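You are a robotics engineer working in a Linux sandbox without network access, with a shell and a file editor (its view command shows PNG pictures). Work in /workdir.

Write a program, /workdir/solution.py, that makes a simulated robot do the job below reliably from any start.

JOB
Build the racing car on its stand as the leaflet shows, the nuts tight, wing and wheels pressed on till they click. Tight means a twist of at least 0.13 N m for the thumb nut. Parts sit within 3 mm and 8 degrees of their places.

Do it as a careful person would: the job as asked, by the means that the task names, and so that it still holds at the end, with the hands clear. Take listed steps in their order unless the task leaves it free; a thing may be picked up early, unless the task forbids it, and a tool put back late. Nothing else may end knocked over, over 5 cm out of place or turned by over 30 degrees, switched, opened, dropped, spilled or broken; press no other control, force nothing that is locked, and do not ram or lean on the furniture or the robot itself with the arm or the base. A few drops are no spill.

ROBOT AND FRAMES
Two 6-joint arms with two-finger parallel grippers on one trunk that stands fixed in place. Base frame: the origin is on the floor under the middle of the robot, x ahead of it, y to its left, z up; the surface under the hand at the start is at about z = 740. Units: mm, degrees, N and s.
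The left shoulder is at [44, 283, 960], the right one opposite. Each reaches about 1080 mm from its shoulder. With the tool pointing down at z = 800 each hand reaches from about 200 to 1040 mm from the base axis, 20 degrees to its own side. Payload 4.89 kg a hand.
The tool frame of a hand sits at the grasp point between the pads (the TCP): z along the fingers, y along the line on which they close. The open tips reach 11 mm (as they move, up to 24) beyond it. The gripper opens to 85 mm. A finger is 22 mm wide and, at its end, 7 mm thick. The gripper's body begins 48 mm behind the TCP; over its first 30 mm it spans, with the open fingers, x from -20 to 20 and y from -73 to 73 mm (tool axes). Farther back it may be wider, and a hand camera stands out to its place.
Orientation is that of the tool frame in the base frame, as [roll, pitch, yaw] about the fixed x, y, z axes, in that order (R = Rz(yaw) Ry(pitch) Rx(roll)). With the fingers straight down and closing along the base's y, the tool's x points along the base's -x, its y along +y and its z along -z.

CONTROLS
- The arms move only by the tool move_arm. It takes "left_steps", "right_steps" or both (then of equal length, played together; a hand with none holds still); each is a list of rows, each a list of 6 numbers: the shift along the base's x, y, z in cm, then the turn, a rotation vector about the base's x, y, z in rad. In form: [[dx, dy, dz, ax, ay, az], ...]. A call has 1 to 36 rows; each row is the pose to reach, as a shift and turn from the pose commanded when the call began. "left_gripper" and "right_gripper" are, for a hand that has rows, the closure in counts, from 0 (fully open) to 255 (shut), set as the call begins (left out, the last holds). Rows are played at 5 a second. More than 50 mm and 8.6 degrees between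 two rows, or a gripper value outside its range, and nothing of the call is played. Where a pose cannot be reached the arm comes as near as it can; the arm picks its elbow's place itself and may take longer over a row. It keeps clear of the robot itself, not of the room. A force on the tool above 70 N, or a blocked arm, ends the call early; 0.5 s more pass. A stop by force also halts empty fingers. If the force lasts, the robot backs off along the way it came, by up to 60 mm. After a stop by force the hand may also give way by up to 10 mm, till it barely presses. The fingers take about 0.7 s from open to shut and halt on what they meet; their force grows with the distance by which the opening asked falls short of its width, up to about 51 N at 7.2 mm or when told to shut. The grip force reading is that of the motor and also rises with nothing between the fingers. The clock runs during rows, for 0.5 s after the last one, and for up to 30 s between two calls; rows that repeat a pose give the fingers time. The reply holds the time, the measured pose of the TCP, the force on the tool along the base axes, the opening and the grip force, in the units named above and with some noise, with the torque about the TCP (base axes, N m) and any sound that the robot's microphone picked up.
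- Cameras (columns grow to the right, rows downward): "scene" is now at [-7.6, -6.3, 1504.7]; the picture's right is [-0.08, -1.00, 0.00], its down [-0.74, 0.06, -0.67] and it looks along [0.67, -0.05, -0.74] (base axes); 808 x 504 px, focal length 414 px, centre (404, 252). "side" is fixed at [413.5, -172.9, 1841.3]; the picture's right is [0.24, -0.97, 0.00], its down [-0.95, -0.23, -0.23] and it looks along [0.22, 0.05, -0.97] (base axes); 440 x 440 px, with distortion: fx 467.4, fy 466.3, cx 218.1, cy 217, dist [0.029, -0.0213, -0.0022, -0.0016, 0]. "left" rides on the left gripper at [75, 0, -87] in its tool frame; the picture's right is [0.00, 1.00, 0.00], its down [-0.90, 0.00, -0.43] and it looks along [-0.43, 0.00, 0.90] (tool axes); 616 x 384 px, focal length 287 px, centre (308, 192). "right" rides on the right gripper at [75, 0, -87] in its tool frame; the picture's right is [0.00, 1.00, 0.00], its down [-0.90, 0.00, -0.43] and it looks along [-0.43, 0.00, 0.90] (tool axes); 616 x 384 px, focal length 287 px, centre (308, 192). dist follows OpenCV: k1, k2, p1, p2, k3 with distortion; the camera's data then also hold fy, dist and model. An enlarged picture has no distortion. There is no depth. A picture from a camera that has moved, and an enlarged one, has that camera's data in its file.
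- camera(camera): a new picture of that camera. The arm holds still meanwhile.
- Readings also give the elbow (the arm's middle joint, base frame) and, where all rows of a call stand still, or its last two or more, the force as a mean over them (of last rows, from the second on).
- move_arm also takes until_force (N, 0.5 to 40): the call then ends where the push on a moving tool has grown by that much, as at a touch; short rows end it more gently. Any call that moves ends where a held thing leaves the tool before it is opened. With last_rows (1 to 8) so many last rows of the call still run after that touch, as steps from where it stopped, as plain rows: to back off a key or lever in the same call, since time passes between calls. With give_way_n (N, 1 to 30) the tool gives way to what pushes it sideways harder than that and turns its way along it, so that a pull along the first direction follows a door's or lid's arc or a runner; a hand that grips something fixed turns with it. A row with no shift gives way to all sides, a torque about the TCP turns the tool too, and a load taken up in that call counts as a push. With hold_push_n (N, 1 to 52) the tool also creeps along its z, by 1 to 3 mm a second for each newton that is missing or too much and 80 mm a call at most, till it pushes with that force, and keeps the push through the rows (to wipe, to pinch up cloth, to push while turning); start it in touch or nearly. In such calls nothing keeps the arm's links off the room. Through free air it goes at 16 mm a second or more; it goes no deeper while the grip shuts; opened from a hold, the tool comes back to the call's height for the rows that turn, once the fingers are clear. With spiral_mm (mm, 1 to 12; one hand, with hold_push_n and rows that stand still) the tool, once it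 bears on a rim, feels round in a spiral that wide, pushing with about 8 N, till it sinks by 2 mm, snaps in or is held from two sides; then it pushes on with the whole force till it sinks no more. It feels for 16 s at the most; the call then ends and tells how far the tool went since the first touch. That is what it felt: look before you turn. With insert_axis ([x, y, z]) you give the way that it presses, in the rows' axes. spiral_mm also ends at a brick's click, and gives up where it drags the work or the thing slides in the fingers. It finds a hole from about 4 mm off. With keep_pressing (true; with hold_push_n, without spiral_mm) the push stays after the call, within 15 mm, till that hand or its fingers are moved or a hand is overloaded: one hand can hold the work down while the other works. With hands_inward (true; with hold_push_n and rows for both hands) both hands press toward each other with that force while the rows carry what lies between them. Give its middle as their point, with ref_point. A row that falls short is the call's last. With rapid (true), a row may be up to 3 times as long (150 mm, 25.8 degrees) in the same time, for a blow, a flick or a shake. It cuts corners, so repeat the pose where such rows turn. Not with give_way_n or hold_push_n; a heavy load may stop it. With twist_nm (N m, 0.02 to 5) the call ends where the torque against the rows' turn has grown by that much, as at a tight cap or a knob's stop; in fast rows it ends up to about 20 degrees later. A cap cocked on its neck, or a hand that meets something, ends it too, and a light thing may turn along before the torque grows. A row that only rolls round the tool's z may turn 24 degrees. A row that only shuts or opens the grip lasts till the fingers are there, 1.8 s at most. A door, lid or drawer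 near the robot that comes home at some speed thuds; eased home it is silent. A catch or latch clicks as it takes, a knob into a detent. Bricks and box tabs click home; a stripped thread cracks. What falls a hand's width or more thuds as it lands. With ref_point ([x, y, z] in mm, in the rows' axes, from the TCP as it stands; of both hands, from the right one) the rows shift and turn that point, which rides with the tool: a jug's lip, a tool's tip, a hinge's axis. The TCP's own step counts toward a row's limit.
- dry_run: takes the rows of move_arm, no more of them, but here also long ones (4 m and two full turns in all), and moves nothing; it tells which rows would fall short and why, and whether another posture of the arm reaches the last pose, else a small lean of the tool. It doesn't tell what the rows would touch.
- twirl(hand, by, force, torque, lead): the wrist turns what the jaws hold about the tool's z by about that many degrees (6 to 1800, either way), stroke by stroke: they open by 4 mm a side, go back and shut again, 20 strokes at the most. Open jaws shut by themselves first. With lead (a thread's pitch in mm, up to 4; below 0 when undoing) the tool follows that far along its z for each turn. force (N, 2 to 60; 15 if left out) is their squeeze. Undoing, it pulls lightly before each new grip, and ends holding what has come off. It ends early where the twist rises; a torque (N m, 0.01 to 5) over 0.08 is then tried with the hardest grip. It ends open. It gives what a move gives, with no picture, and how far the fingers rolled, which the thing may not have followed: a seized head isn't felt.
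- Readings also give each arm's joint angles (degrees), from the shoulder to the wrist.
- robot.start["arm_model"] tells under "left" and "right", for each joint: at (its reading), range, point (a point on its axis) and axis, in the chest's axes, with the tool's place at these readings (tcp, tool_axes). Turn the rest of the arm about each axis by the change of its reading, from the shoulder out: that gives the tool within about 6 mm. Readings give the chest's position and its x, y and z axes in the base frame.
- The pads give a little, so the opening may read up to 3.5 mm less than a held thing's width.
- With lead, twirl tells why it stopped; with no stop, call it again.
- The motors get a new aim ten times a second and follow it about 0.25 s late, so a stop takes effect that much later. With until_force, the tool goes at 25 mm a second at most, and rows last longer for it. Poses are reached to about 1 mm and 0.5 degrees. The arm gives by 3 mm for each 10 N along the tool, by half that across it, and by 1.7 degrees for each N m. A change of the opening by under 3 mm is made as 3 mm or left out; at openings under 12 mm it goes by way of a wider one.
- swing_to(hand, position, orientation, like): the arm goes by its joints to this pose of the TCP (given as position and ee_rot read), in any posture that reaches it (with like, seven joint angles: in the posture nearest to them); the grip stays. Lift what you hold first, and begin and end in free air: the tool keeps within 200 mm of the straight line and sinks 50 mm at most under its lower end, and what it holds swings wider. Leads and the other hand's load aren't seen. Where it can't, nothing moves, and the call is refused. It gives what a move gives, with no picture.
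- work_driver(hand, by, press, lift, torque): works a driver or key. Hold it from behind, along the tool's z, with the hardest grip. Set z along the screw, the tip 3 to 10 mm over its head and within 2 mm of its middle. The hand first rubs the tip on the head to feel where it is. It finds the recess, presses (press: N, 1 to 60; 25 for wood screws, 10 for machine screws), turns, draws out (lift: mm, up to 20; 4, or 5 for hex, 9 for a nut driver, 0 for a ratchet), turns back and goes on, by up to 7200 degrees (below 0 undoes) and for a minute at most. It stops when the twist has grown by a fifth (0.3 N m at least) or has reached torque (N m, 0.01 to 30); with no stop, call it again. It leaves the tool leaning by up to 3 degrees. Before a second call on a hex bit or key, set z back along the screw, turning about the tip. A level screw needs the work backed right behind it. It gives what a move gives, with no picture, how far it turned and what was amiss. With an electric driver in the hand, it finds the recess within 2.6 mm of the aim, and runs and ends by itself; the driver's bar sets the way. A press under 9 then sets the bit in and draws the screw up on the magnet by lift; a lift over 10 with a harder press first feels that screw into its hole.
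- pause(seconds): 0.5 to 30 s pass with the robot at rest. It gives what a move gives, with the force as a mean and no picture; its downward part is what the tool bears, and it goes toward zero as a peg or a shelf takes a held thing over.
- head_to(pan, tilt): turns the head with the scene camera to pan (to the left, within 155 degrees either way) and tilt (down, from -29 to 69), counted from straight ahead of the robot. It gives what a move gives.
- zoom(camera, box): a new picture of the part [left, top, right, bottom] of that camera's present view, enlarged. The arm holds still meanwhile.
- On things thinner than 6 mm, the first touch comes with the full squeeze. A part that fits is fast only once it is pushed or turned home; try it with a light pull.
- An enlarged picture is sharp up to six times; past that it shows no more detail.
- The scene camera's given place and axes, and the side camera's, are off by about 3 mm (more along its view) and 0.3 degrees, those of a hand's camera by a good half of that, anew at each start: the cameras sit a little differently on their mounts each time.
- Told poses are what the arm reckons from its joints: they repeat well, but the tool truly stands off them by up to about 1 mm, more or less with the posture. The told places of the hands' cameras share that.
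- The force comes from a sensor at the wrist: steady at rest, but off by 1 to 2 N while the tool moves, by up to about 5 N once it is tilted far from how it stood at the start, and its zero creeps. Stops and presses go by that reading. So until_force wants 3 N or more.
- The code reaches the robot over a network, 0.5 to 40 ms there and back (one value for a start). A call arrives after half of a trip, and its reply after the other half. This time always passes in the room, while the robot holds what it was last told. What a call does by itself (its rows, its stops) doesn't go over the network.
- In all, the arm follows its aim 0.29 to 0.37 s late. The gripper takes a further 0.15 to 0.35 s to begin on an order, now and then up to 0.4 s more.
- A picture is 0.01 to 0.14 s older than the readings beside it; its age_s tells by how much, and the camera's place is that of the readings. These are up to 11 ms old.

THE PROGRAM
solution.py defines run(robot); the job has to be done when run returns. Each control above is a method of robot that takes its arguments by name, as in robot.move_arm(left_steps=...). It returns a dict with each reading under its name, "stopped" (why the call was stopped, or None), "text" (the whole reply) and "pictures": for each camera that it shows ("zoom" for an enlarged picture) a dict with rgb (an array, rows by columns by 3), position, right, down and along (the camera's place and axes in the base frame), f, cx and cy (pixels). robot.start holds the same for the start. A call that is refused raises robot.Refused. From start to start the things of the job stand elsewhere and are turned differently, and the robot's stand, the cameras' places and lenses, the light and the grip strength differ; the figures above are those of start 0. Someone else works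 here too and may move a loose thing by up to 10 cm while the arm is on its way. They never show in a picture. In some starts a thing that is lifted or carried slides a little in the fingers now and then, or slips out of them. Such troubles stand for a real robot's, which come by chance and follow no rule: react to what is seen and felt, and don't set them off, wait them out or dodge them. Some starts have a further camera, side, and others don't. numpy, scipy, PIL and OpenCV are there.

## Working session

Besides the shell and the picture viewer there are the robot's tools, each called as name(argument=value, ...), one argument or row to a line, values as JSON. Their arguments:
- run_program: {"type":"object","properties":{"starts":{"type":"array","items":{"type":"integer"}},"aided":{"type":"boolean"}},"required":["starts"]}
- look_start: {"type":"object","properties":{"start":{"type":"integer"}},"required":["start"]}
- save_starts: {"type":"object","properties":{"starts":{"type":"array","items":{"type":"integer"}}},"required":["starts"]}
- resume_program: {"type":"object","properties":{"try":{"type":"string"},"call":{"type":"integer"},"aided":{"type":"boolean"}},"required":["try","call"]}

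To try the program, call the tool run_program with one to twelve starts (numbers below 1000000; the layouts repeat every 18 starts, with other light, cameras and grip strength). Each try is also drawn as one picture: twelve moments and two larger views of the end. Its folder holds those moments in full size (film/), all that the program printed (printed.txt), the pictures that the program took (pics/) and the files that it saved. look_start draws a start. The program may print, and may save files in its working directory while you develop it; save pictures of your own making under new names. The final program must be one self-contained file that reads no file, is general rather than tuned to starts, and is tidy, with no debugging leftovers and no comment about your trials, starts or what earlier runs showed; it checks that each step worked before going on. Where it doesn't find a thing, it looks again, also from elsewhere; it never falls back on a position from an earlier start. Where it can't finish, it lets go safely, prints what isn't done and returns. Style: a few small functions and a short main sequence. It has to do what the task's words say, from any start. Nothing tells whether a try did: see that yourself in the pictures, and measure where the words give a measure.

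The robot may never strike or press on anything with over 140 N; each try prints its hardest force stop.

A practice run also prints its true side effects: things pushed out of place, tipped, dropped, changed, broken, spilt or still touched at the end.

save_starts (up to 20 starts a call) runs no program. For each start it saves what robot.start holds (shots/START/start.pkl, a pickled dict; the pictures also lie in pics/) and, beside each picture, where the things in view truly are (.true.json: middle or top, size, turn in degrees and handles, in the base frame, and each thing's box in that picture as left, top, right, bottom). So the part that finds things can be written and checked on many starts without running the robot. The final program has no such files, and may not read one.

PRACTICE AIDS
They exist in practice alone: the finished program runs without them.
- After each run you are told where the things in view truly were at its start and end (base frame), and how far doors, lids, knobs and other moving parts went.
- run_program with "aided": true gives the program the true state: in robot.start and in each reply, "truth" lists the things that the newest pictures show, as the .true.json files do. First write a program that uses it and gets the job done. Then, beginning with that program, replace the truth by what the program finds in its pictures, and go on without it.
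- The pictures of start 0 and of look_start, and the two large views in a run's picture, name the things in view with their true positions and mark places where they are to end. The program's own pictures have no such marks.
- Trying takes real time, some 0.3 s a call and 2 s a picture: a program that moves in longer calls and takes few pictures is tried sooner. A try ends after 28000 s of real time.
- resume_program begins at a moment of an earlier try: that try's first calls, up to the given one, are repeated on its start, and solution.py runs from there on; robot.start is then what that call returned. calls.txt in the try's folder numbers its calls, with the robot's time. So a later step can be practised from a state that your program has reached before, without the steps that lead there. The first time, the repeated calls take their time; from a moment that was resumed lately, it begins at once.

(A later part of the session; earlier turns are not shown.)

```bash
cd /workdir && cat src/a_geometry* src/b_models*
```

```text
"""Builds the racing car on its stand, step by step as its leaflet shows.

Poses are 4x4 matrices; units are mm, degrees and N. Every thing is modelled as a few convex solids. The same
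models serve to find things by colour, to measure their poses by their edges, and to keep the hands clear of them.
"""
from contextlib import suppress
from dataclasses import dataclass
from functools import cache, cached_property
from itertools import chain, islice, product

import cv2
import numpy as np
from scipy.spatial.transform import Rotation


# ---------------------------------------------------------------- poses and solids

def shift(x=0.0, y=0.0, z=0.0):
    pose = np.eye(4)
    pose[:3, 3] = x, y, z
    return pose


def turn(axes, angles):
    pose = np.eye(4)
    pose[:3, :3] = Rotation.from_euler(axes, angles, degrees=True).as_matrix()
    return pose


def nudge(step):
    """The pose of a shift and a rotation vector (rad)."""
    pose = shift(*step[:3])
    pose[:3, :3] = Rotation.from_rotvec(step[3:]).as_matrix()
    return pose


def inverse(pose):
    return np.linalg.inv(pose)


def apply(pose, points):
    return np.asarray(points, float) @ pose[:3, :3].T + pose[:3, 3]


def heading(pose):
    return np.degrees(np.arctan2(pose[1, 0], pose[0, 0]))


def gap(a, b):
    """The shift and the rotation vector that lead from pose a to pose b."""
    return b[:3, 3] - a[:3, 3], Rotation.from_matrix(b[:3, :3] @ a[:3, :3].T).as_rotvec()


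def apart(a, b):
    """The distance and the angle between two poses."""
    move, spin = gap(a, b)
    return np.linalg.norm(move), np.degrees(np.linalg.norm(spin))


def unit(vectors):
    return vectors / np.maximum(np.linalg.norm(vectors, axis=-1, keepdims=True), 1e-9)


class Solid:
    """A convex outline swept along an axis. With low == high it is a mark on a face that looks along `facing`."""

    def __init__(self, outline, low, high, axis="z", colour=None, edges=True, facing=1):
        outline = np.array(outline, float)
        self.outline = outline[cv2.convexHull(outline.astype(np.float32), returnPoints=False).ravel()]
        self.low, self.high = sorted((low, high))
        self.roll, self.colour, self.edges, self.facing = ("xyz".index(axis) + 1) % 3, colour, edges, facing
        sides = np.roll(self.outline, -1, 0) - self.outline
        self.lengths = np.linalg.norm(sides, axis=1)
        self.along = self.place(unit(sides), 0)
        self.outward = self.place(unit(sides[:, ::-1] * [1, -1]), 0)
        self.up = self.place(np.zeros((1, 2)), 1)[0]
        self.corners = np.vstack([self.place(self.outline, self.low), self.place(self.outline, self.high)])
        self.least, self.most = self.corners.min(0), self.corners.max(0)

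    def place(self, flat, height):
        return np.roll(np.c_[flat, np.broadcast_to(height, len(flat))], self.roll, axis=1)

    def beyond(self, other, eye):
        """Whether it lies on a side of another solid that is turned away from the eye."""
        return ((self.least > other.most - 0.01) & (eye < self.least)
                | (self.most < other.least + 0.01) & (eye > self.most)).any()

    def planes(self):
        normals = np.vstack([self.outward, self.up, -self.up])
        return np.c_[normals, (normals @ self.corners.T).max(1)]

    def edge_samples(self, spacing):
        """Rows of a point, the edge's direction, the normals of both faces, and whether the edge is sharp."""
        rows, flat = [], self.low == self.high
        ends = np.cumsum(self.lengths)
        count = max(int(ends[-1] / spacing), 12)
        for run in (np.arange(count) + 0.5) * ends[-1] / count:
            i = np.searchsorted(ends, run)
            foot = self.corners[i] + self.along[i] * (run - ends[i] + self.lengths[i])
            if flat:
                rows.append([*foot, *self.along[i], *self.up * self.facing, *self.up * self.facing, 1])
            else:
                rows.append([*foot, *self.along[i], *self.outward[i], *-self.up, 1])
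                rows.append([*foot + self.up * (self.high - self.low), *self.along[i], *self.outward[i], *self.up, 1])
        for i, rise in product(range(len(ends)), np.arange(spacing / 2, self.high - self.low, spacing)):
            a, b = self.outward[i - 1], self.outward[i]
            rows.append([*self.corners[i] + self.up * rise, *self.up, *a, *b, a @ b < 0.75])
        return rows


def rounded(u0, u1, v0, v1, radius, steps=4):
    arc = np.linspace(0, np.pi / 2, steps + 1)
    middles = ((u1 - radius, v1 - radius), (u0 + radius, v1 - radius), (u0 + radius, v0 + radius),
               (u1 - radius, v0 + radius))
    points = [(u + radius * np.cos(a + k * np.pi / 2), v + radius * np.sin(a + k * np.pi / 2))
              for k, (u, v) in enumerate(middles) for a in arc]
    return np.unique(np.round(points, 3), axis=0)


def box(x0, x1, y0, y1, z0, z1, colour=None, radius=0.0, **options):
    return Solid(rounded(*sorted((x0, x1)), *sorted((y0, y1)), radius), z0, z1, "z", colour, **options)


def rod(axis, u, v, radius, low, high, colour=None, **options):
    """A cylinder; u and v are the two coordinates that follow its axis in the order x, y, z."""
    outline = rounded(u - radius, u + radius, v - radius, v + radius, radius, 4 if radius < 6 else 7)
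    return Solid(outline, low, high, axis, colour, **options)


class Model:
    """The shape of a thing in its own frame; its main body comes first."""

    def __init__(self, *solids, spacing=1.5):
        self.solids, self.spacing = solids, spacing
        self.bodies = [s for s in solids if s.high > s.low]
        planes = [s.planes() for s in self.bodies]
        self.planes = np.vstack(planes).astype(np.float32)
        self.first = np.cumsum([0] + [len(p) for p in planes[:-1]])
        self.corners = np.vstack([s.corners for s in self.bodies])
        self.low, self.high = self.corners.min(0), self.corners.max(0)
        self.middle, self.reach = (self.low + self.high) / 2, np.linalg.norm(self.high - self.low) / 2

    @cached_property
    def edges(self):
        return np.array([row for s in self.solids if s.edges for row in s.edge_samples(self.spacing)])

    @cached_property
    def points(self):
        return np.vstack([self.corners[::2], [row[:3] for s in self.bodies for row in s.edge_samples(7)]])

    def distance(self, points):
        """How far points lie outside the model at least; below zero inside."""
        heights = points.astype(np.float32) @ self.planes[:, :3].T - self.planes[:, 3]
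        return np.maximum.reduceat(heights, self.first, axis=1).min(1)

    def hides(self, eye, points):
        """Which points lie behind the model as seen from the eye."""
        rays = (points - eye).astype(np.float32)
        slope = rays @ self.planes[:, :3].T + np.float32(1e-6)
        cross = (self.planes[:, 3] - 0.05 - self.planes[:, :3] @ eye).astype(np.float32) / slope
        enter = np.maximum.reduceat(np.where(slope < 0, cross, 0), self.first, axis=1)
        leave = np.minimum.reduceat(np.where(slope > 0, cross, 1), self.first, axis=1)
        return ((np.minimum(leave, 1) - enter) * np.linalg.norm(rays, axis=1)[:, None] > 0.3).any(1)


def collide(one, pose_one, other, pose_other, margin):
    """Whether two models come nearer to each other than the margin."""
    if np.linalg.norm(apply(pose_one, one.middle) - apply(pose_other, other.middle)) > one.reach + other.reach + margin:
        return False
    relative = inverse(pose_other) @ pose_one
    for source, target, pose in ((one, other, relative), (other, one, inverse(relative))):
        points = apply(pose, source.points)
        points = points[((points > target.low - margin) & (points < target.high + margin)).all(1)]
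        if len(points) and target.distance(points).min() < margin:
            return True
    return False


# ---------------------------------------------------------------- the kit

BOTH = (-1, 1)


def pocket(x, y, half_x, half_y, top):
    """A walled recess on the deck for a part of this half length and half width."""
    a, b = half_x + 0.45, half_y + 0.45
    rims = [box(x - a - w, x + a + w, y - b - w, y + b + w, z, z) for w, z in
            ((3.1, top), (3.1, 43), (0, 43), (0, top - 1.15))]
    ends = [box(x + s * (a + 0.1), x + s * (a + 3), y - b - 3, y + b + 3, 43, top - 1.15, edges=False) for s in BOTH]
    sides = [box(x - a, x + a, y + s * (b + 0.1), y + s * (b + 3), 43, top - 1.15, edges=False) for s in BOTH]
    return rims + ends + sides


def labels(x0, x1, half_y, z0, z1, colour):
    """Patches of a colour on both sides of a part."""
    return [Solid(rounded(z0, z1, x0, x1, 0), s * half_y, s * half_y, "y", colour, facing=s) for s in BOTH]


def axle_unit(s):
    """Gearbox, tower, hubs, shock absorbers and axles at the front (-1) or the rear (1)."""
    solids = [box(s * 88.3, s * 111.4, -17.6, 17.6, 43, 67.4, "dark", 2),
              box(s * 91.1, s * 108.8, -49.8, 49.8, 43, 47.1, "dark", 1),
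              box(s * 111.8, s * 114.3, -30.8, 30.8, 63.5, 87.4, "dark"),
              box(s * 97, s * 103, -47, 47, 53, 65, edges=False)]
    for t in BOTH:
        solids += [box(s * 93, s * 106.9, t * 46.5, t * 55.4, 44.1, 66.6, "dark", 2),
                   Solid([(t * y, z) for y, z in ((23.4, 78.8), (28.6, 81.2), (42.6, 51.2), (37.4, 48.8))],
                         s * 104, s * 111, "x", edges=False),
                   rod("y", 55.9, s * 100, 3, t * 55.4, t * 70.5), rod("z", s * 100.1, t * 11, 1.65, 67.7, 67.7)]
    return solids


# The chassis's frame lies on the table under the middle of the stand, with x towards the car's rear.
STUDS = ((-73, 24), (45, 24))
CHASSIS = Model(
    box(-87.8, 87.8, -45.6, 45.6, 40, 43, "dark", 3), box(-136.7, -87.8, -22.8, 22.8, 40, 43, "dark", 2),
    box(87.8, 114, -22.8, 22.8, 40, 43, edges=False), box(114.2, 129.8, -29, 29, 86.5, 89.8, "dark", 1),
    *pocket(-14, 24, 48, 17, 49.8), *pocket(-56, -25, 17, 8, 49.8), *pocket(-12, -25, 15, 11, 49.8),
    *pocket(28, -25, 15, 13, 49.8), *pocket(70, 0, 13, 22, 55.8), *axle_unit(-1), *axle_unit(1),
    rod("z", 69, -37, 6.45, 43, 58.6), *[rod("z", x, y, 4.1, 43, 64.9) for x, y in STUDS],
    *[rod("z", x, y, 1.95, 64.9, 76) for x, y in STUDS], *[rod("z", 124, s * 22, 2.75, 89.8, 100) for s in BOTH],
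    *[rod("z", -128, s * 15, 2.75, 43, 66) for s in BOTH], spacing=2.5)
STAND = Model(box(-64.3, 64.3, -48, 48, 0, 8), box(-50.5, 50.5, -38, 38, 8, 40), box(-35, 35, -54.5, 54.5, 28, 42.5))
LEAFLET = Model(Solid([(0, 180), (265, 325), (265, 327), (0, 374)], -210, 210, "y", "white"), spacing=8)
RACK = Model(box(-38, 38, -24, 42, -36, -22))
BLOCK = Model(rod("z", 0, 0, 27, -8, 2), rod("z", 0, 0, 9, 2, 14))

# A part's frame has the chassis's axes once the part is in place.
CONTROLLER = Model(box(-14.95, 14.95, -12.9, 12.9, 0, 14, "dark", 1.5),
                   *[box(-13.65, 13.65, k * 3.84 - 0.9, k * 3.84 + 0.9, 14, 22.75, "red") for k in range(-3, 4)])
RECEIVER = Model(box(-14.85, 14.85, -10.85, 10.85, 0, 18.45, "yellow", 1.5),
                 box(8.5, 13.6, -8.55, 8.55, 18.75, 18.75, "dark"), box(-12, 5.1, -8.55, 8.55, 18.5, 18.5, "white"))
SERVO = Model(box(-16.95, 16.95, -7.9, 7.9, 0, 27.5, "purple", 1.5), rod("z", -8, 0, 5.3, 27.5, 31, "dark"),
              box(-22.9, -2.9, -3.1, 3.1, 31, 33.3, "white", 2.8), *labels(-12.1, 12.1, 7.9, 10.9, 22, "metal"))
MOTOR = Model(rod("y", 13, 0, 13.05, -13.8, 13.8, "green"), rod("y", 13, 0, 4.2, -22, 22),
              *[rod("y", 13, 0, 12.9, s * 13.8, s * 20.65, "metal") for s in BOTH])
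BATTERY = Model(box(-47.8, 47.8, -16.85, 16.85, 0, 21.9, "white", 2),
                *[box(s * 7.4, s * 36.6, -16.85, 16.85, 21.9, 21.9, "blue") for s in BOTH],
                *labels(-36.6, -7.4, 16.85, 1.5, 21.9, "blue"), *labels(7.4, 36.6, 16.85, 1.5, 21.9, "blue"))
STRAP = Model(box(-66, 66, -8, 8, 0, 3.2, "orange", 3), box(-21.8, 21.8, -5.8, 5.8, 3.2, 14.5, "orange", 1.5),
              *[rod("z", s * 59, 0, 2.55, 3.2, 3.2) for s in BOTH])
NUT = Model(rod("z", 0, 0, 9.2, 2.9, 12.9, "yellow"),
            *[rod("z", 0, 0, 9.2, z, z, "brass", edges=False) for z in (2.9, 12.9)], rod("z", 0, 0, 6, 0, 2.9, "brass"),
            rod("z", 0, 0, 2.1, 12.95, 12.95), rod("z", 0, 0, 2.1, -0.05, -0.05, facing=-1), spacing=1.0)
AERIAL = Model(rod("z", 0, 0, 2.7, 0, 16), rod("z", 0, 0, 4.45, 16, 33, "dark"), rod("z", 0, 0, 3, 33, 36, edges=False),
               rod("z", 0, 0, 1.85, 36, 112.5, "pink"), rod("z", 0, 0, 2.1, 112.5, 120, "dark"))
WING = Model(box(-17, 15, -52, 52, 0, 4, "white"), box(-14.8, 14.7, -4.85, 4.85, 4, 16, "white", 1),
             Solid([(0, 15), (4, 15), (12, 27.6), (9, 27.6)], -52, 52, "y", "white"),
             *[Solid([(0, -17), (7.2, -17), (20.1, 6.1), (20.1, 29), (0, 29)], s * 52, s * 55, "y", "red")
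               for s in BOTH], *[rod("z", 0, s * 22, 3.1, 4, 4) for s in BOTH])
BUMPER = Model(box(-10, 10, -46, 46, 0, 16.35, "grey", 9), *[rod("z", 0, s * 15, 3.2, 16.4, 16.4) for s in BOTH])
WHEEL = Model(rod("y", 0, 0, 27.7, -10.3, 10.3, "dark"), rod("y", 0, 0, 25.9, -11.9, 11.9, "dark"),
              rod("y", 0, 0, 18.9, -11.95, -11.95, "yellow", facing=-1), rod("y", 0, 0, 18.9, 11.95, 11.95, "dark"))


# ---------------------------------------------------------------- the gripper

WIDEST = 85.2
CAMERA = shift(75, 0, -87) @ turn("zy", (90, -25.5))
# The camera's case, the plug and the wrist, with room to spare.
BULK = Model(box(40, 102, -24, 24, -125, -76), box(-58, -30, -21, 21, -127, -77), rod("z", 0, 0, 44, -305, -96))


def tip(opening):
    """How far the finger tips reach beyond the tool's origin."""
    return np.sqrt(57.5 ** 2 - (opening / 2 - 5.5) ** 2) - 33


@cache
def gripper(opening):
    inner, end, shut = opening / 2, tip(opening), 1 - opening / WIDEST
    knuckle = (70 - 8 * shut ** 2, -92 + 25 * shut)
    solids = [Solid([(-20, -48), (20, -48), (43, -80), (43, -100), (-43, -100), (-43, -80)], -20, 20, "x"),
              rod("z", 0, 0, 38, -205, -98), box(-54, -30, -17, 17, -123, -81), box(30, 70, -6, 6, -127, -100)]
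    for s in BOTH:
        links = [(inner, end - 38), (inner + 13, end - 37), (inner + 31, end - 44), (knuckle[0] + 1, knuckle[1] + 4),
                 (knuckle[0] - 5, knuckle[1] - 5), (14, -86), (8, -80)]
        solids += [box(-11, 11, s * inner, s * (inner + 7.5), end - 37.5, end),
                   box(-7.5, 7.5, s * (inner + 7), s * (inner + 13.5), end - 40, end - 6),
                   Solid([(s * y, z) for y, z in links], -17, 17, "x")]
    return Model(*solids)


def pads(opening):
    """The edges of both finger tips that the hand's camera sees."""
    inner, end = opening / 2, tip(opening)
    face = [(end - 37.5, -11), (end - 37.5, 11), *rounded(end - 20, end, -11, 11, 3.6)]
    flanks = [rounded(*sorted((s * (inner + 1.45), s * (inner + 6.65))), end - 37.45, end - 3.6, 0) for s in BOTH]
    return Model(*[Solid(face, s * inner, s * (inner + 1.45), "y") for s in BOTH],
                 *[Solid(flank, 11, 11, "x") for flank in flanks], spacing=0.7)
```

```bash
cd /workdir && cat src/c_vision* src/d_motion*
```

```text
# ---------------------------------------------------------------- seeing

WOOD = np.array([190, 160, 115])
# Ranges of hue, saturation and brightness, once the table top has been given the colour WOOD.
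# Further ranges are what a colour looks like in glare or in deep shade.
COLOURS = {"wood": [(26, 50, 0.22, 0.56, 0.25, 9)],
           "yellow": [(31, 64, 0.6, 1, 0.14, 9), (46, 75, 0.3, 1, 0.72, 9), (38, 70, 0.2, 1, 0.96, 9)],
           "brass": [(31, 64, 0.6, 1, 0.14, 9), (42, 75, 0.2, 1, 0.72, 9), (0, 360, 0, 0.25, 0.76, 9)],
           "orange": [(12, 32, 0.56, 1, 0.2, 9), (8, 25, 0.33, 1, 0.55, 9), (8, 31, 0.33, 1, 0.7, 9)],
           "red": [(-16, 14, 0.42, 1, 0.12, 9)], "pink": [(-45, 3, 0.25, 1, 0.3, 9)],
           "purple": [(250, 318, 0.22, 1, 0.12, 9)], "green": [(90, 155, 0.25, 1, 0.12, 9)],
           "blue": [(200, 238, 0.3, 1, 0.12, 9), (200, 245, 0.15, 1, 0.8, 9)],
           "white": [(0, 360, 0, 0.22, 0.45, 9)], "grey": [(0, 360, 0, 0.26, 0.1, 0.75)],
           "metal": [(0, 360, 0, 0.45, 0, 9)],
           "dark": [(0, 360, 0, 0.3, 0, 0.45), (0, 360, 0, 0.42, 0, 0.25), (0, 360, 0, 1, 0, 0.14)]}


def coloured(rgb, colour):
    hue, saturation, value = cv2.split(cv2.cvtColor(np.maximum(rgb, 0) / np.float32(255), cv2.COLOR_RGB2HSV))
    return np.any([((hue - h0) % 360 <= h1 - h0) & (s0 <= saturation) & (saturation <= s1) & (v0 <= value)
                   & (value <= v1) for h0, h1, s0, s1, v0, v1 in COLOURS[colour]], axis=0)


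class View:
    """A picture and the pose of its camera. `blockers` are the models and poses of known things that may hide others."""

    def __init__(self, rgb, focal, centre, pose, blockers=()):
        self.rgb, self.focal, self.centre, self.pose = rgb, focal, np.array(centre, float), pose
        self.blockers, self.size = list(blockers), np.array(rgb.shape[1::-1])

    def behind(self, blockers):
        return View(self.rgb, self.focal, self.centre, self.pose, blockers)

    def local(self, pose, points):
        return apply(inverse(self.pose) @ pose, points)

    def pixels(self, local):
        return local[..., :2] / np.maximum(local[..., 2:], 1) * self.focal + self.centre

    def cut(self, point, radius, grain):
        """A small view of all within the radius of a point, with pixels of `grain` mm there."""
        local = self.local(np.eye(4), point)
        scale = local[2] / self.focal / grain
        half = int(radius * np.linalg.norm(local) / local[2] / grain)
        corner = half - self.pixels(local) * scale
        rgb = cv2.GaussianBlur(self.rgb, (0, 0), 0.4 / scale) if scale < 0.7 else self.rgb
        rgb = cv2.warpAffine(rgb, np.c_[np.eye(2) * scale, corner], (2 * half + 1,) * 2, borderValue=(-1, -1, -1))
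        return View(rgb, self.focal * scale, self.centre * scale + corner, self.pose, self.blockers)

    def paint(self, model, pose, canvas, ink):
        """Draws the solids of a model, each with the value that `ink` gives for it, if any."""
        relative, eye = inverse(self.pose) @ pose, apply(inverse(pose), self.pose[:3, 3])
        for solid in sorted(model.solids, key=lambda solid: not solid.beyond(model.solids[0], eye)):
            corners, value = apply(relative, solid.corners), ink(solid)
            front, back = corners[corners[:, 2] > 10], corners[corners[:, 2] <= 10]
            if not value or not len(front):
                continue
            cuts = front[:, None] + (back - front[:, None]) * (front[:, None, 2:] - 10) / (front[:, None] - back)[..., 2:]
            outline = self.pixels(np.vstack([front, cuts.reshape(-1, 3)]))
            cv2.fillConvexPoly(canvas, cv2.convexHull(np.round(outline * 8).astype(np.int32)), value, shift=3)
        return canvas

    def hidden(self, level):
        """Where the picture shows nothing, or a known thing that reaches higher than the level."""
        canvas = np.uint8(self.rgb[..., 0] < 0)
        for model, pose in self.blockers:
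            self.paint(model, pose, canvas, lambda solid: int(apply(pose, solid.corners)[:, 2].max() > level))
        return cv2.dilate(canvas, np.ones((3, 3))) > 0

    def from_above(self, mask, points):
        """The values of a mask where these points of the room appear."""
        spots = self.pixels(self.local(np.eye(4), points)).astype(np.float32)
        shown = np.float32(mask & ~self.hidden(points[0, 0, 2]))
        return cv2.remap(shown, spots[..., 0], spots[..., 1], cv2.INTER_LINEAR)

    def visible(self, model, pose, most=700):
        """The edge samples of a model that should show in this picture."""
        edges, eye = model.edges, apply(inverse(pose), self.pose[:3, 3])
        first, second = ((edges[:, k:k + 3] * (eye - edges[:, :3])).sum(1) > 0 for k in (6, 9))
        local = self.local(pose, edges[:, :3])
        inside = (np.abs(self.pixels(local) - self.size / 2) < self.size / 2 - 6).all(1) & (local[:, 2] > 30)
        edges = edges[inside & np.where(edges[:, 12] > 0, first | second, first != second)]
        edges = edges[np.unique(np.linspace(0, len(edges) - 1, min(most, len(edges))).astype(int))]
        for other, where in [(model, pose), *(b for b in self.blockers if b[0] is not model)]:
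            to_other = inverse(where)
            edges = edges[~other.hides(apply(to_other, self.pose[:3, 3]), apply(to_other @ pose, edges[:, :3]))]
        return edges


class Camera:
    """Takes the pictures of one camera, tinted so that the table top has the colour WOOD."""

    def __init__(self, robot, name):
        self.robot, self.name, self.first, self.gains = robot, name, robot.start["pictures"][name], None

    def view(self, picture, pose):
        rgb = picture["rgb"].astype(np.float32)
        sample = rgb[::4, ::4]
        if self.gains is None:
            warm = sample[(sample[..., 0] > 90) & (sample[..., 0] > 1.25 * sample[..., 2])]
            self.gains = np.float32(WOOD / np.median(warm, axis=0) if len(warm) > 400 else (1, 1, 1))
        wood = sample[coloured(sample * self.gains, "wood")] * self.gains
        exposure = WOOD[0] / np.percentile(wood[:, 0], 60) if len(wood) > 400 else 1
        centre = picture["cx"] - 0.5, picture["cy"] - 0.5
        return View(rgb * self.gains * np.float32(exposure), picture["f"], centre, pose)

    def snap(self, pose, points=None):
        """A new view from the camera at this pose; given points, an enlarged one that shows them."""
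        if points is None:
            return self.view(self.robot.camera(camera=self.name)["pictures"][self.name], pose)
        whole = View(self.first["rgb"], self.first["f"], (self.first["cx"], self.first["cy"]), pose)
        spots = whole.pixels(whole.local(np.eye(4), points))
        span = whole.size * np.clip((np.ptp(spots, axis=0) / whole.size).max(), 0.25, 1)
        corner = np.clip((spots.min(0) + spots.max(0) - span) / 2, 0, whole.size - span)
        frame = [int(edge) for edge in (*corner, *corner + span)]
        return self.view(self.robot.zoom(camera=self.name, box=frame)["pictures"]["zoom"], pose)


def around(point, radius):
    """Points on a ball, to frame a picture with."""
    return point + radius * np.vstack([np.eye(3), -np.eye(3), unit(np.array(list(product(BOTH, repeat=3))))])


PROFILE = np.arange(-17, 18)


def edge_evidence(view, edges, pose, reach):
    """Looks across each edge sample for steps in the picture.

    Gives the samples in the camera's frame, the direction across each, the mm per profile step, and per step the
    exact place and the weight of a colour step there.
    """
    local = view.local(pose, edges[:, :3])
    spots, scale = view.pixels(local), view.focal / local[:, 2]
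    along = unit(view.pixels(view.local(pose, edges[:, :3] + 0.1 * edges[:, 3:6])) - spots)
    across = along[:, ::-1] * [1, -1]
    stride = max(0.8, reach * np.median(scale) / 14)
    smooth = cv2.GaussianBlur(np.sqrt(view.rgb + 8) * 20, (0, 0), stride)
    line = spots[:, None] + across[:, None] * PROFILE[:, None] * stride
    lines = [np.float32(line + along[:, None] * k * stride) for k in (-2.5, 0, 2.5)]
    left, middle, right = (cv2.remap(smooth, g[..., 0], g[..., 1], cv2.INTER_LINEAR, borderMode=cv2.BORDER_REPLICATE)
                           for g in lines)
    profile = (left + middle + right) / 3
    slope = np.linalg.norm(profile[:, 2:] - profile[:, :-2], axis=2) / 2
    before, here, after = slope[:, :-2], slope[:, 1:-1], slope[:, 2:]
    peak = (here > before) & (here >= after)
    places = PROFILE[2:-2] + peak * (before - after) / np.minimum(2 * (before - 2 * here + after), -1e-6)
    strength = np.maximum(here - np.linalg.norm(left - right, axis=2)[:, 2:-2] / 5, 0) ** 3
    direction = np.c_[across, -(across * local[:, :2]).sum(1) / local[:, 2]]
    return local, direction, stride / scale, places, peak * strength / (strength + 3.5 ** 3)


def edge_rows(sights, pivot, motion, correction, reach):
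    """Stacks the evidence of all sights with how each edge moves as the thing (6) and the camera's mount (6) do."""
    stacks = []
    for view, model, pose, moves in sights:
        view = View(view.rgb, view.focal, view.centre, view.pose @ correction, view.blockers)
        pose = motion @ pose if moves else pose
        edges = view.visible(model, pose)
        if len(edges) > 5:
            local, direction, *evidence = edge_evidence(view, edges, pose, reach)
            to_pivot = inverse(motion @ pivot) @ view.pose
            point, way = apply(to_pivot, local), direction @ to_pivot[:3, :3].T * moves
            stacks.append((np.c_[way, np.cross(point, way), -direction, -np.cross(local, direction)], *evidence))
    return [np.concatenate(column) for column in zip(*stacks)]


def best_guess(slopes, grain, weights, spread):
    """Of many random steps within the spread, the one that puts most edges on colour steps."""
    steps = np.random.default_rng(0).uniform(-1.6, 1.6, (3000, len(spread))) * spread
    steps *= np.linspace(0, 1, len(steps))[:, None] ** 0.2
    some = np.arange(0, len(grain), len(grain) // 300 + 1)
    near = np.pad(cv2.GaussianBlur(np.float32(weights[some]), (7, 1), 1.4), ((0, 0), (1, 1)), constant_values=0.03)
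    index = np.clip(np.round(steps @ slopes[some].T / grain[some]) + near.shape[1] // 2, 0, near.shape[1] - 1)
    scores = near[np.arange(len(some)), index.astype(int)].mean(1)
    return steps[np.argmax(scores * (1 - 0.01 * ((steps / spread) ** 2).sum(1)))]


def align(sights, pivot, spread, mount_spread=(0,) * 6):
    """Moves a thing until its edges lie on those in the pictures.

    A sight is a view, a model, its pose and whether it moves with the thing. The spreads say how far the thing may be
    off along and about the pivot's axes, and the camera on its mount (mm, degrees). Gives the thing's motion in the
    base frame, the mount's correction, and the share of the edges that were found.
    """
    spread = np.maximum(np.r_[spread, mount_spread], 1e-3) * np.tile(np.repeat([1, np.pi / 180], 3), 2)
    widest = 2 * max(spread[:3].max(), spread[6:9].max(), 1)
    state, share = np.zeros(12), 0.0
    for stage, reach in enumerate((widest, widest / 2, 1.4, 0.9, 0.6)):
        rows = edge_rows(sights, pivot, pivot @ nudge(state[:6]) @ inverse(pivot), nudge(state[6:]), reach)
        if not rows:
            break
        slopes, grain, places, weights = rows
        step = best_guess(slopes, grain, weights, spread) if stage == 0 else np.zeros(12)
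        for width in np.geomspace(0.25 * reach, 0.15 * reach, 5):
            width = np.maximum(width, 0.8 * grain)
            miss = places * grain[:, None] - (slopes @ step)[:, None]
            pull = weights * np.exp(-0.5 * (miss / width[:, None]) ** 2)
            total = pull.sum(1)
            weighted = slopes.T * total / (total + 0.15) / width ** 2 / 8
            step += np.linalg.solve(weighted @ slopes + np.diag(spread ** -2),
                                    weighted @ ((pull * miss).sum(1) / (total + 1e-9)) - (state + step) / spread ** 2)
        state, share = state + step, np.minimum(total, 1).mean()
    return pivot @ nudge(state[:6]) @ inverse(pivot), nudge(state[6:]), share


def measure(views, model, pose, spread, pivot=None):
    """The pose of a thing that is roughly known, and the share of its edges that were found."""
    pivot = shift(*apply(pose, model.middle)) if pivot is None else pivot
    motion, _, share = align([(view, model, pose, True) for view in views], pivot, spread)
    return motion @ pose, share


def likeness(view, model, colour, poses, slack):
    """How well the model's colours match at each pose, shifted level by up to the slack; scores with poses."""
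    grain = max(0.8, model.reach / 45)
    middle = apply(poses[0], model.middle)
    patch = view.cut(middle, model.reach + 6 + slack, grain)
    names = list(dict.fromkeys([colour] + [solid.colour for solid in model.solids if solid.colour]))
    inks = {name: number + 1 for number, name in enumerate(names)}
    hidden = patch.hidden(middle[2])
    masks = np.float32(np.dstack([np.where(hidden, 0.3, coloured(patch.rgb, name)) for name in names]))
    border, found = int(slack / grain), []
    for pose in poses:
        drawn = patch.paint(model, pose, np.zeros(masks.shape[:2], np.uint8), lambda solid: inks.get(solid.colour))
        areas = np.float32(drawn[..., None] == np.arange(1, len(names) + 1))
        roots = np.sqrt(areas.sum((0, 1)) + 10)
        template = areas / roots / (areas.sum((0, 1)) / roots + 1e-6).sum()
        ring = (cv2.dilate(drawn, np.ones((9, 9))) > 0) & (cv2.dilate(drawn, np.ones((3, 3))) == 0)
        template[..., 0] -= 0.7 * ring / max(ring.sum(), 1)
        template = template[border:len(template) - border, border:len(template) - border]
        _, score, _, spot = cv2.minMaxLoc(cv2.matchTemplate(masks, np.float32(template), cv2.TM_CCORR))
        pixel = patch.pixels(patch.local(pose, model.middle)) + spot - border
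        ray = patch.pose[:3, :3] @ np.r_[(pixel - patch.centre) / patch.focal, 1]
        start, eye = apply(pose, model.middle), patch.pose[:3, 3]
        found.append((score, shift(*eye + ray * (start[2] - eye[2]) / ray[2] - start) @ pose))
    return found


def ranked(matches):
    """Scores with what they belong to, the best first."""
    return sorted(matches, key=lambda match: -match[0])


TABLE = 740.0
TABLE_GRID = np.stack(np.meshgrid(np.arange(200.0, 1150, 3), np.arange(-660.0, 660, 3), TABLE), -1)[:, :, 0]


def colour_spots(view, colour, height, size, most):
    """Points at a height over the table where a colour stands out most from its surroundings, at least `size` apart."""
    points = TABLE_GRID + (0, 0, height)
    mask = view.from_above(coloured(view.rgb, colour), points)
    amount = cv2.GaussianBlur(mask, (0, 0), size / 9) - cv2.blur(mask, (size, size))
    spots = []
    while len(spots) < most and amount.max() > 0.06:
        spots.append(points[np.unravel_index(amount.argmax(), amount.shape)])
        amount[np.linalg.norm(points - spots[-1], axis=2) < size] = 0
    return spots


def verdict(views, model, colour, pose, spread=(2, 2, 0, 0, 0, 4)):
    """How well a thing shows at a pose that is about right, by its colours and edges, and its exact pose."""
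    pose, share = measure(views, model, pose, spread)
    return np.mean([likeness(view, model, colour, [pose], 0)[0][0] + share for view in views]) / 2, pose


def recognise(views, model, colour, point, rests, slack):
    """The best match of a thing near a point of the table, as a score and a pose; `rests` are its ways to lie."""
    matches = []
    for rest, period in rests:
        poses = [shift(*point) @ turn("z", yaw) @ rest for yaw in range(0, period, 10)]
        poses = [shift(*point[:2] - apply(pose, model.middle)[:2]) @ pose for pose in poses]
        found = ranked(likeness(views[0], model, colour, poses, slack))
        for _ in range(3):
            matches += found[:1]
            found = [match for match in found if 35 < apart(match[1], found[0][1])[1] < period - 35]
    best, pose = ranked(matches)[0]
    return ranked([(0.0, pose), *(verdict(views, model, colour, pose, (3.5, 3.5, 0, 0, 0, 5))
                                  for score, pose in matches if score > max(0.25, best - 0.12))])[0]


def tumble(views, model, colour, pose, angle, count, slack):
    """Turns a thing at random by about the angle (rad) and finds each turn where the views agree; the best first."""
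    middle, eyes, matches = apply(pose, model.middle), np.array([view.pose[:3, 3] for view in views]), []
    poses = [nudge([*middle, *spin]) @ shift(*-middle) @ pose
             for spin in np.random.default_rng(0).normal(0, angle, (count, 3))]
    for turned, *sightings in zip(poses, *(likeness(view, model, colour, poses, slack) for view in views)):
        rays = unit(np.array([apply(seen, model.middle) for _, seen in sightings]) - eyes)
        across = np.eye(3) - rays[:, None] * rays[..., None]
        point = np.linalg.solve(across.sum(0) + 1e-6 * np.eye(3), (across @ eyes[..., None]).sum(0))[:, 0]
        miss = np.linalg.norm(across[0] @ (point - eyes[0]))
        matches.append((np.mean([score for score, _ in sightings]) - miss / 30, shift(*point - middle) @ turned))
    return ranked(matches)


def recognise_askew(views, model, colour, pose, slack):
    """The best match of a thing that may lie at any height and slant near a pose, from two views or more."""
    matches = []
    for _, rough in tumble(views, model, colour, pose, 2, 700, slack)[:8]:
        closer = tumble(views, model, colour, rough, 0.15, 40, 8)[0][1]
        closer = measure(views, model, closer, (2, 2, 2, 5, 5, 5))[0]
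        matches.append(verdict(views, model, colour, closer, (1, 1, 1, 2, 2, 2)))
    return ranked(matches)[0]


# ---------------------------------------------------------------- the arms

DOWN = turn("y", 180)


class Trouble(Exception):
    """A step did not go as planned."""


class Hopeless(Exception):
    """The job cannot be finished."""


def posture(sign, tool):
    """The centres of the wrist's housings and its roll angle at a pose of the tool, or None out of reach."""
    shoulder, wrist = np.array([60, 420 * sign, 960]), apply(tool, (0, 0, -242))
    way = wrist - shoulder
    if np.hypot(*way[:2]) < 220:
        return None
    swing = np.arctan2(way[1], way[0]) + sign * np.arcsin(134 / np.hypot(*way[:2]))
    across = np.array([-np.sin(swing), np.cos(swing), 0])
    x, y, z = tool[:3, 2]
    link = np.array([-z * across[1], z * across[0], x * across[1] - y * across[0]])
    housing = wrist - 100 * unit(link)
    forearm = housing + 134 * sign * across
    roll = np.degrees(np.arctan2(link @ tool[:3, 1], -link @ tool[:3, 0]))
    if np.linalg.norm(link) < 0.45 or abs(roll) > 171 or not 230 < np.linalg.norm(forearm - shoulder) < 800:
        return None
    return np.array([wrist, housing, forearm]), roll


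def straight(sign, start, goal, step):
    """Poses on the line to the goal, with the wrist rolling the way that its range allows; None out of reach."""
    relative = Rotation.from_matrix(start[:3, :3].T @ goal[:3, :3])
    quat = relative.as_quat(canonical=True)
    twist = 2 * np.arctan2(quat[2], quat[3])
    swing = (relative * Rotation.from_rotvec((0, 0, -twist))).as_rotvec()
    move = goal[:3, 3] - start[:3, 3]
    for roll in (twist, twist - np.copysign(2 * np.pi, twist)):
        count = int(max(np.linalg.norm(move) / step, np.hypot(np.linalg.norm(swing), roll) / 0.14)) + 1
        poses = [shift(*move * k) @ start @ nudge([0, 0, 0, *swing * k]) @ nudge([0, 0, 0, 0, 0, roll * k])
                 for k in np.arange(1, count + 1) / count]
        postures = [posture(sign, pose) for pose in poses]
        before = posture(sign, start)
        if all(postures) and np.abs(np.diff([p[1] for p in [before or postures[0], *postures]])).max() < 90:
            return poses
    return None


def play(robot, paths, opening=None, **options):
    """Moves hands through poses that lie a row apart; returns the last reply."""
    for first in range(0, max(map(len, paths.values())), 36):
        for hand, poses in paths.items():
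            steps = [gap(hand.aim, pose) for pose in poses[first:first + 36]]
            options[hand.side + "_steps"] = [np.r_[move / 10, spin].tolist() for move, spin in steps]
            if opening is not None:
                options[hand.side + "_gripper"] = int(round(255 * np.clip(1 - opening / WIDEST, 0, 1)))
        reply = robot.move_arm(**options)
        for hand, poses in paths.items():
            hand.aim = poses[first:first + 36][-1]
            hand.read(reply)
        if reply["stopped"]:
            break
    return reply


class Hand:
    """One arm with its gripper and camera.

    `aim` is the commanded pose of the tool and `pose` the measured one. While it has a `load`, `hold` is the tool's
    pose in the frame of that thing. From among things, `way_out` is the free pose to draw back to.
    """

    def __init__(self, robot, side):
        self.robot, self.side, self.sign = robot, side, 1 if side == "left" else -1
        self.camera, self.mount = Camera(robot, side), CAMERA
        self.load = self.hold = self.width = self.way_out = self.idle_force = None
        self.clicked = False
        self.read(robot.start)
        self.aim = self.pose

    def read(self, reply):
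        self.pose = shift(*reply[self.side + "_position"]) @ turn("xyz", reply[self.side + "_ee_rot"])
        self.opening = reply[self.side + "_opening"]
        self.force = np.array(reply.get(self.side + "_mean force", reply[self.side + "_contact_force"]))
        self.clicked |= any(sound in str(reply.get("heard")) for sound in ("snap", "click"))
        if reply.get("stopped"):
            self.aim = self.pose

    def holds(self):
        return self.width - min(7, self.width / 2) < self.opening < self.width + 3

    def check_load(self, reply):
        if self.load and ("left the tool" in (reply["stopped"] or "") or not self.holds()):
            raise Trouble(f"the {self.load.kind.name} slipped out of the fingers")

    def follow(self, poses, opening=None):
        """Moves through poses in free air, and corrects the last one if need be."""
        for _ in range(2):
            reply = play(self.robot, {self: poses + poses[-1:]}, opening)
            self.check_load(reply)
            distance, angle = apart(self.pose, poses[-1])
            if reply["stopped"] or distance > 3 and np.linalg.norm(self.force) > 9:
                raise Trouble(f"the {self.side} arm met something")
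            if distance < 3 and angle < 2:
                return
            self.aim = self.pose
            poses = self.line(poses[-1], 10)
        raise Trouble(f"the {self.side} arm did not arrive")

    def line(self, goal, step):
        poses = straight(self.sign, self.aim, goal, step)
        if poses is None:
            raise Trouble(f"the {self.side} arm cannot reach that far")
        return poses

    def move(self, goal, step=20):
        self.follow(self.line(goal, step))

    def feel(self, goal, force, step):
        """Moves gently to the goal; returns whether it touched something on the way."""
        start, way = self.aim, unit(gap(self.aim, goal)[0])
        reply = play(self.robot, {self: self.line(goal, step)}, until_force=force)
        self.check_load(reply)
        if "on the row's line" in (reply["stopped"] or ""):
            self.aim = shift(*way * (way @ gap(start, self.pose)[0])) @ start
        return bool(reply["stopped"])

    def bring(self, goal, way):
        """Lines the load up with a pose near by, as seen along a way.

        The tool goes in steps of about a millimetre; what is left over is made up for by a slight tilt.
        """
        self.move(goal @ self.hold, 5)
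        for _ in range(3):
            here = self.carried().pose
            miss = np.cross(way, np.cross(gap(here, goal)[0], way))
            steps, axis = np.where(np.abs(miss) > 0.8, miss, 0), self.pose[:3, 2]
            lever = axis @ gap(self.pose, here)[0]
            tilt = np.cross(axis, miss - steps) / lever
            if not steps.any() and np.linalg.norm(tilt) < max(0.2 / lever, 0.005):
                return
            self.move(shift(*steps) @ self.aim @ nudge([0, 0, 0, *tilt @ self.aim[:3, :3]]))

    def grip(self, opening):
        play(self.robot, {self: [self.aim] * 5}, opening)

    def draw_back(self):
        if self.way_out is not None:
            self.move(self.way_out)
            self.way_out = None

    def look(self, *frames):
        """Lets the arm settle and takes a view for each frame of points, a whole picture for None."""
        self.read(self.robot.pause(seconds=0.5))
        if max(apart(self.aim, self.pose)) > 1.2:
            self.aim = self.pose
        return [self.camera.snap(self.pose @ self.mount, points) for points in frames]

    def calibrate(self):
        """Finds how the camera sits on its mount from where it sees the finger tips."""
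        sights = []
        for opening in (12, 40, 85):
            self.grip(opening)
            view, = self.look(apply(self.pose, np.vstack([pads(85).corners, pads(12).corners])))
            sights.append((view, pads(self.opening), self.pose, False))
        self.mount = self.mount @ align(sights, self.pose, (0,) * 6, (2, 2, 3, 0.12, 0.15, 0.15))[1]

    def carried(self):
        return Thing(self.load.kind, self.pose @ inverse(self.hold))

    def shapes(self):
        carried = [(self.load.kind.model, self.carried().pose)] if self.load else []
        return [(gripper(round(self.opening)), self.pose), *carried]
```

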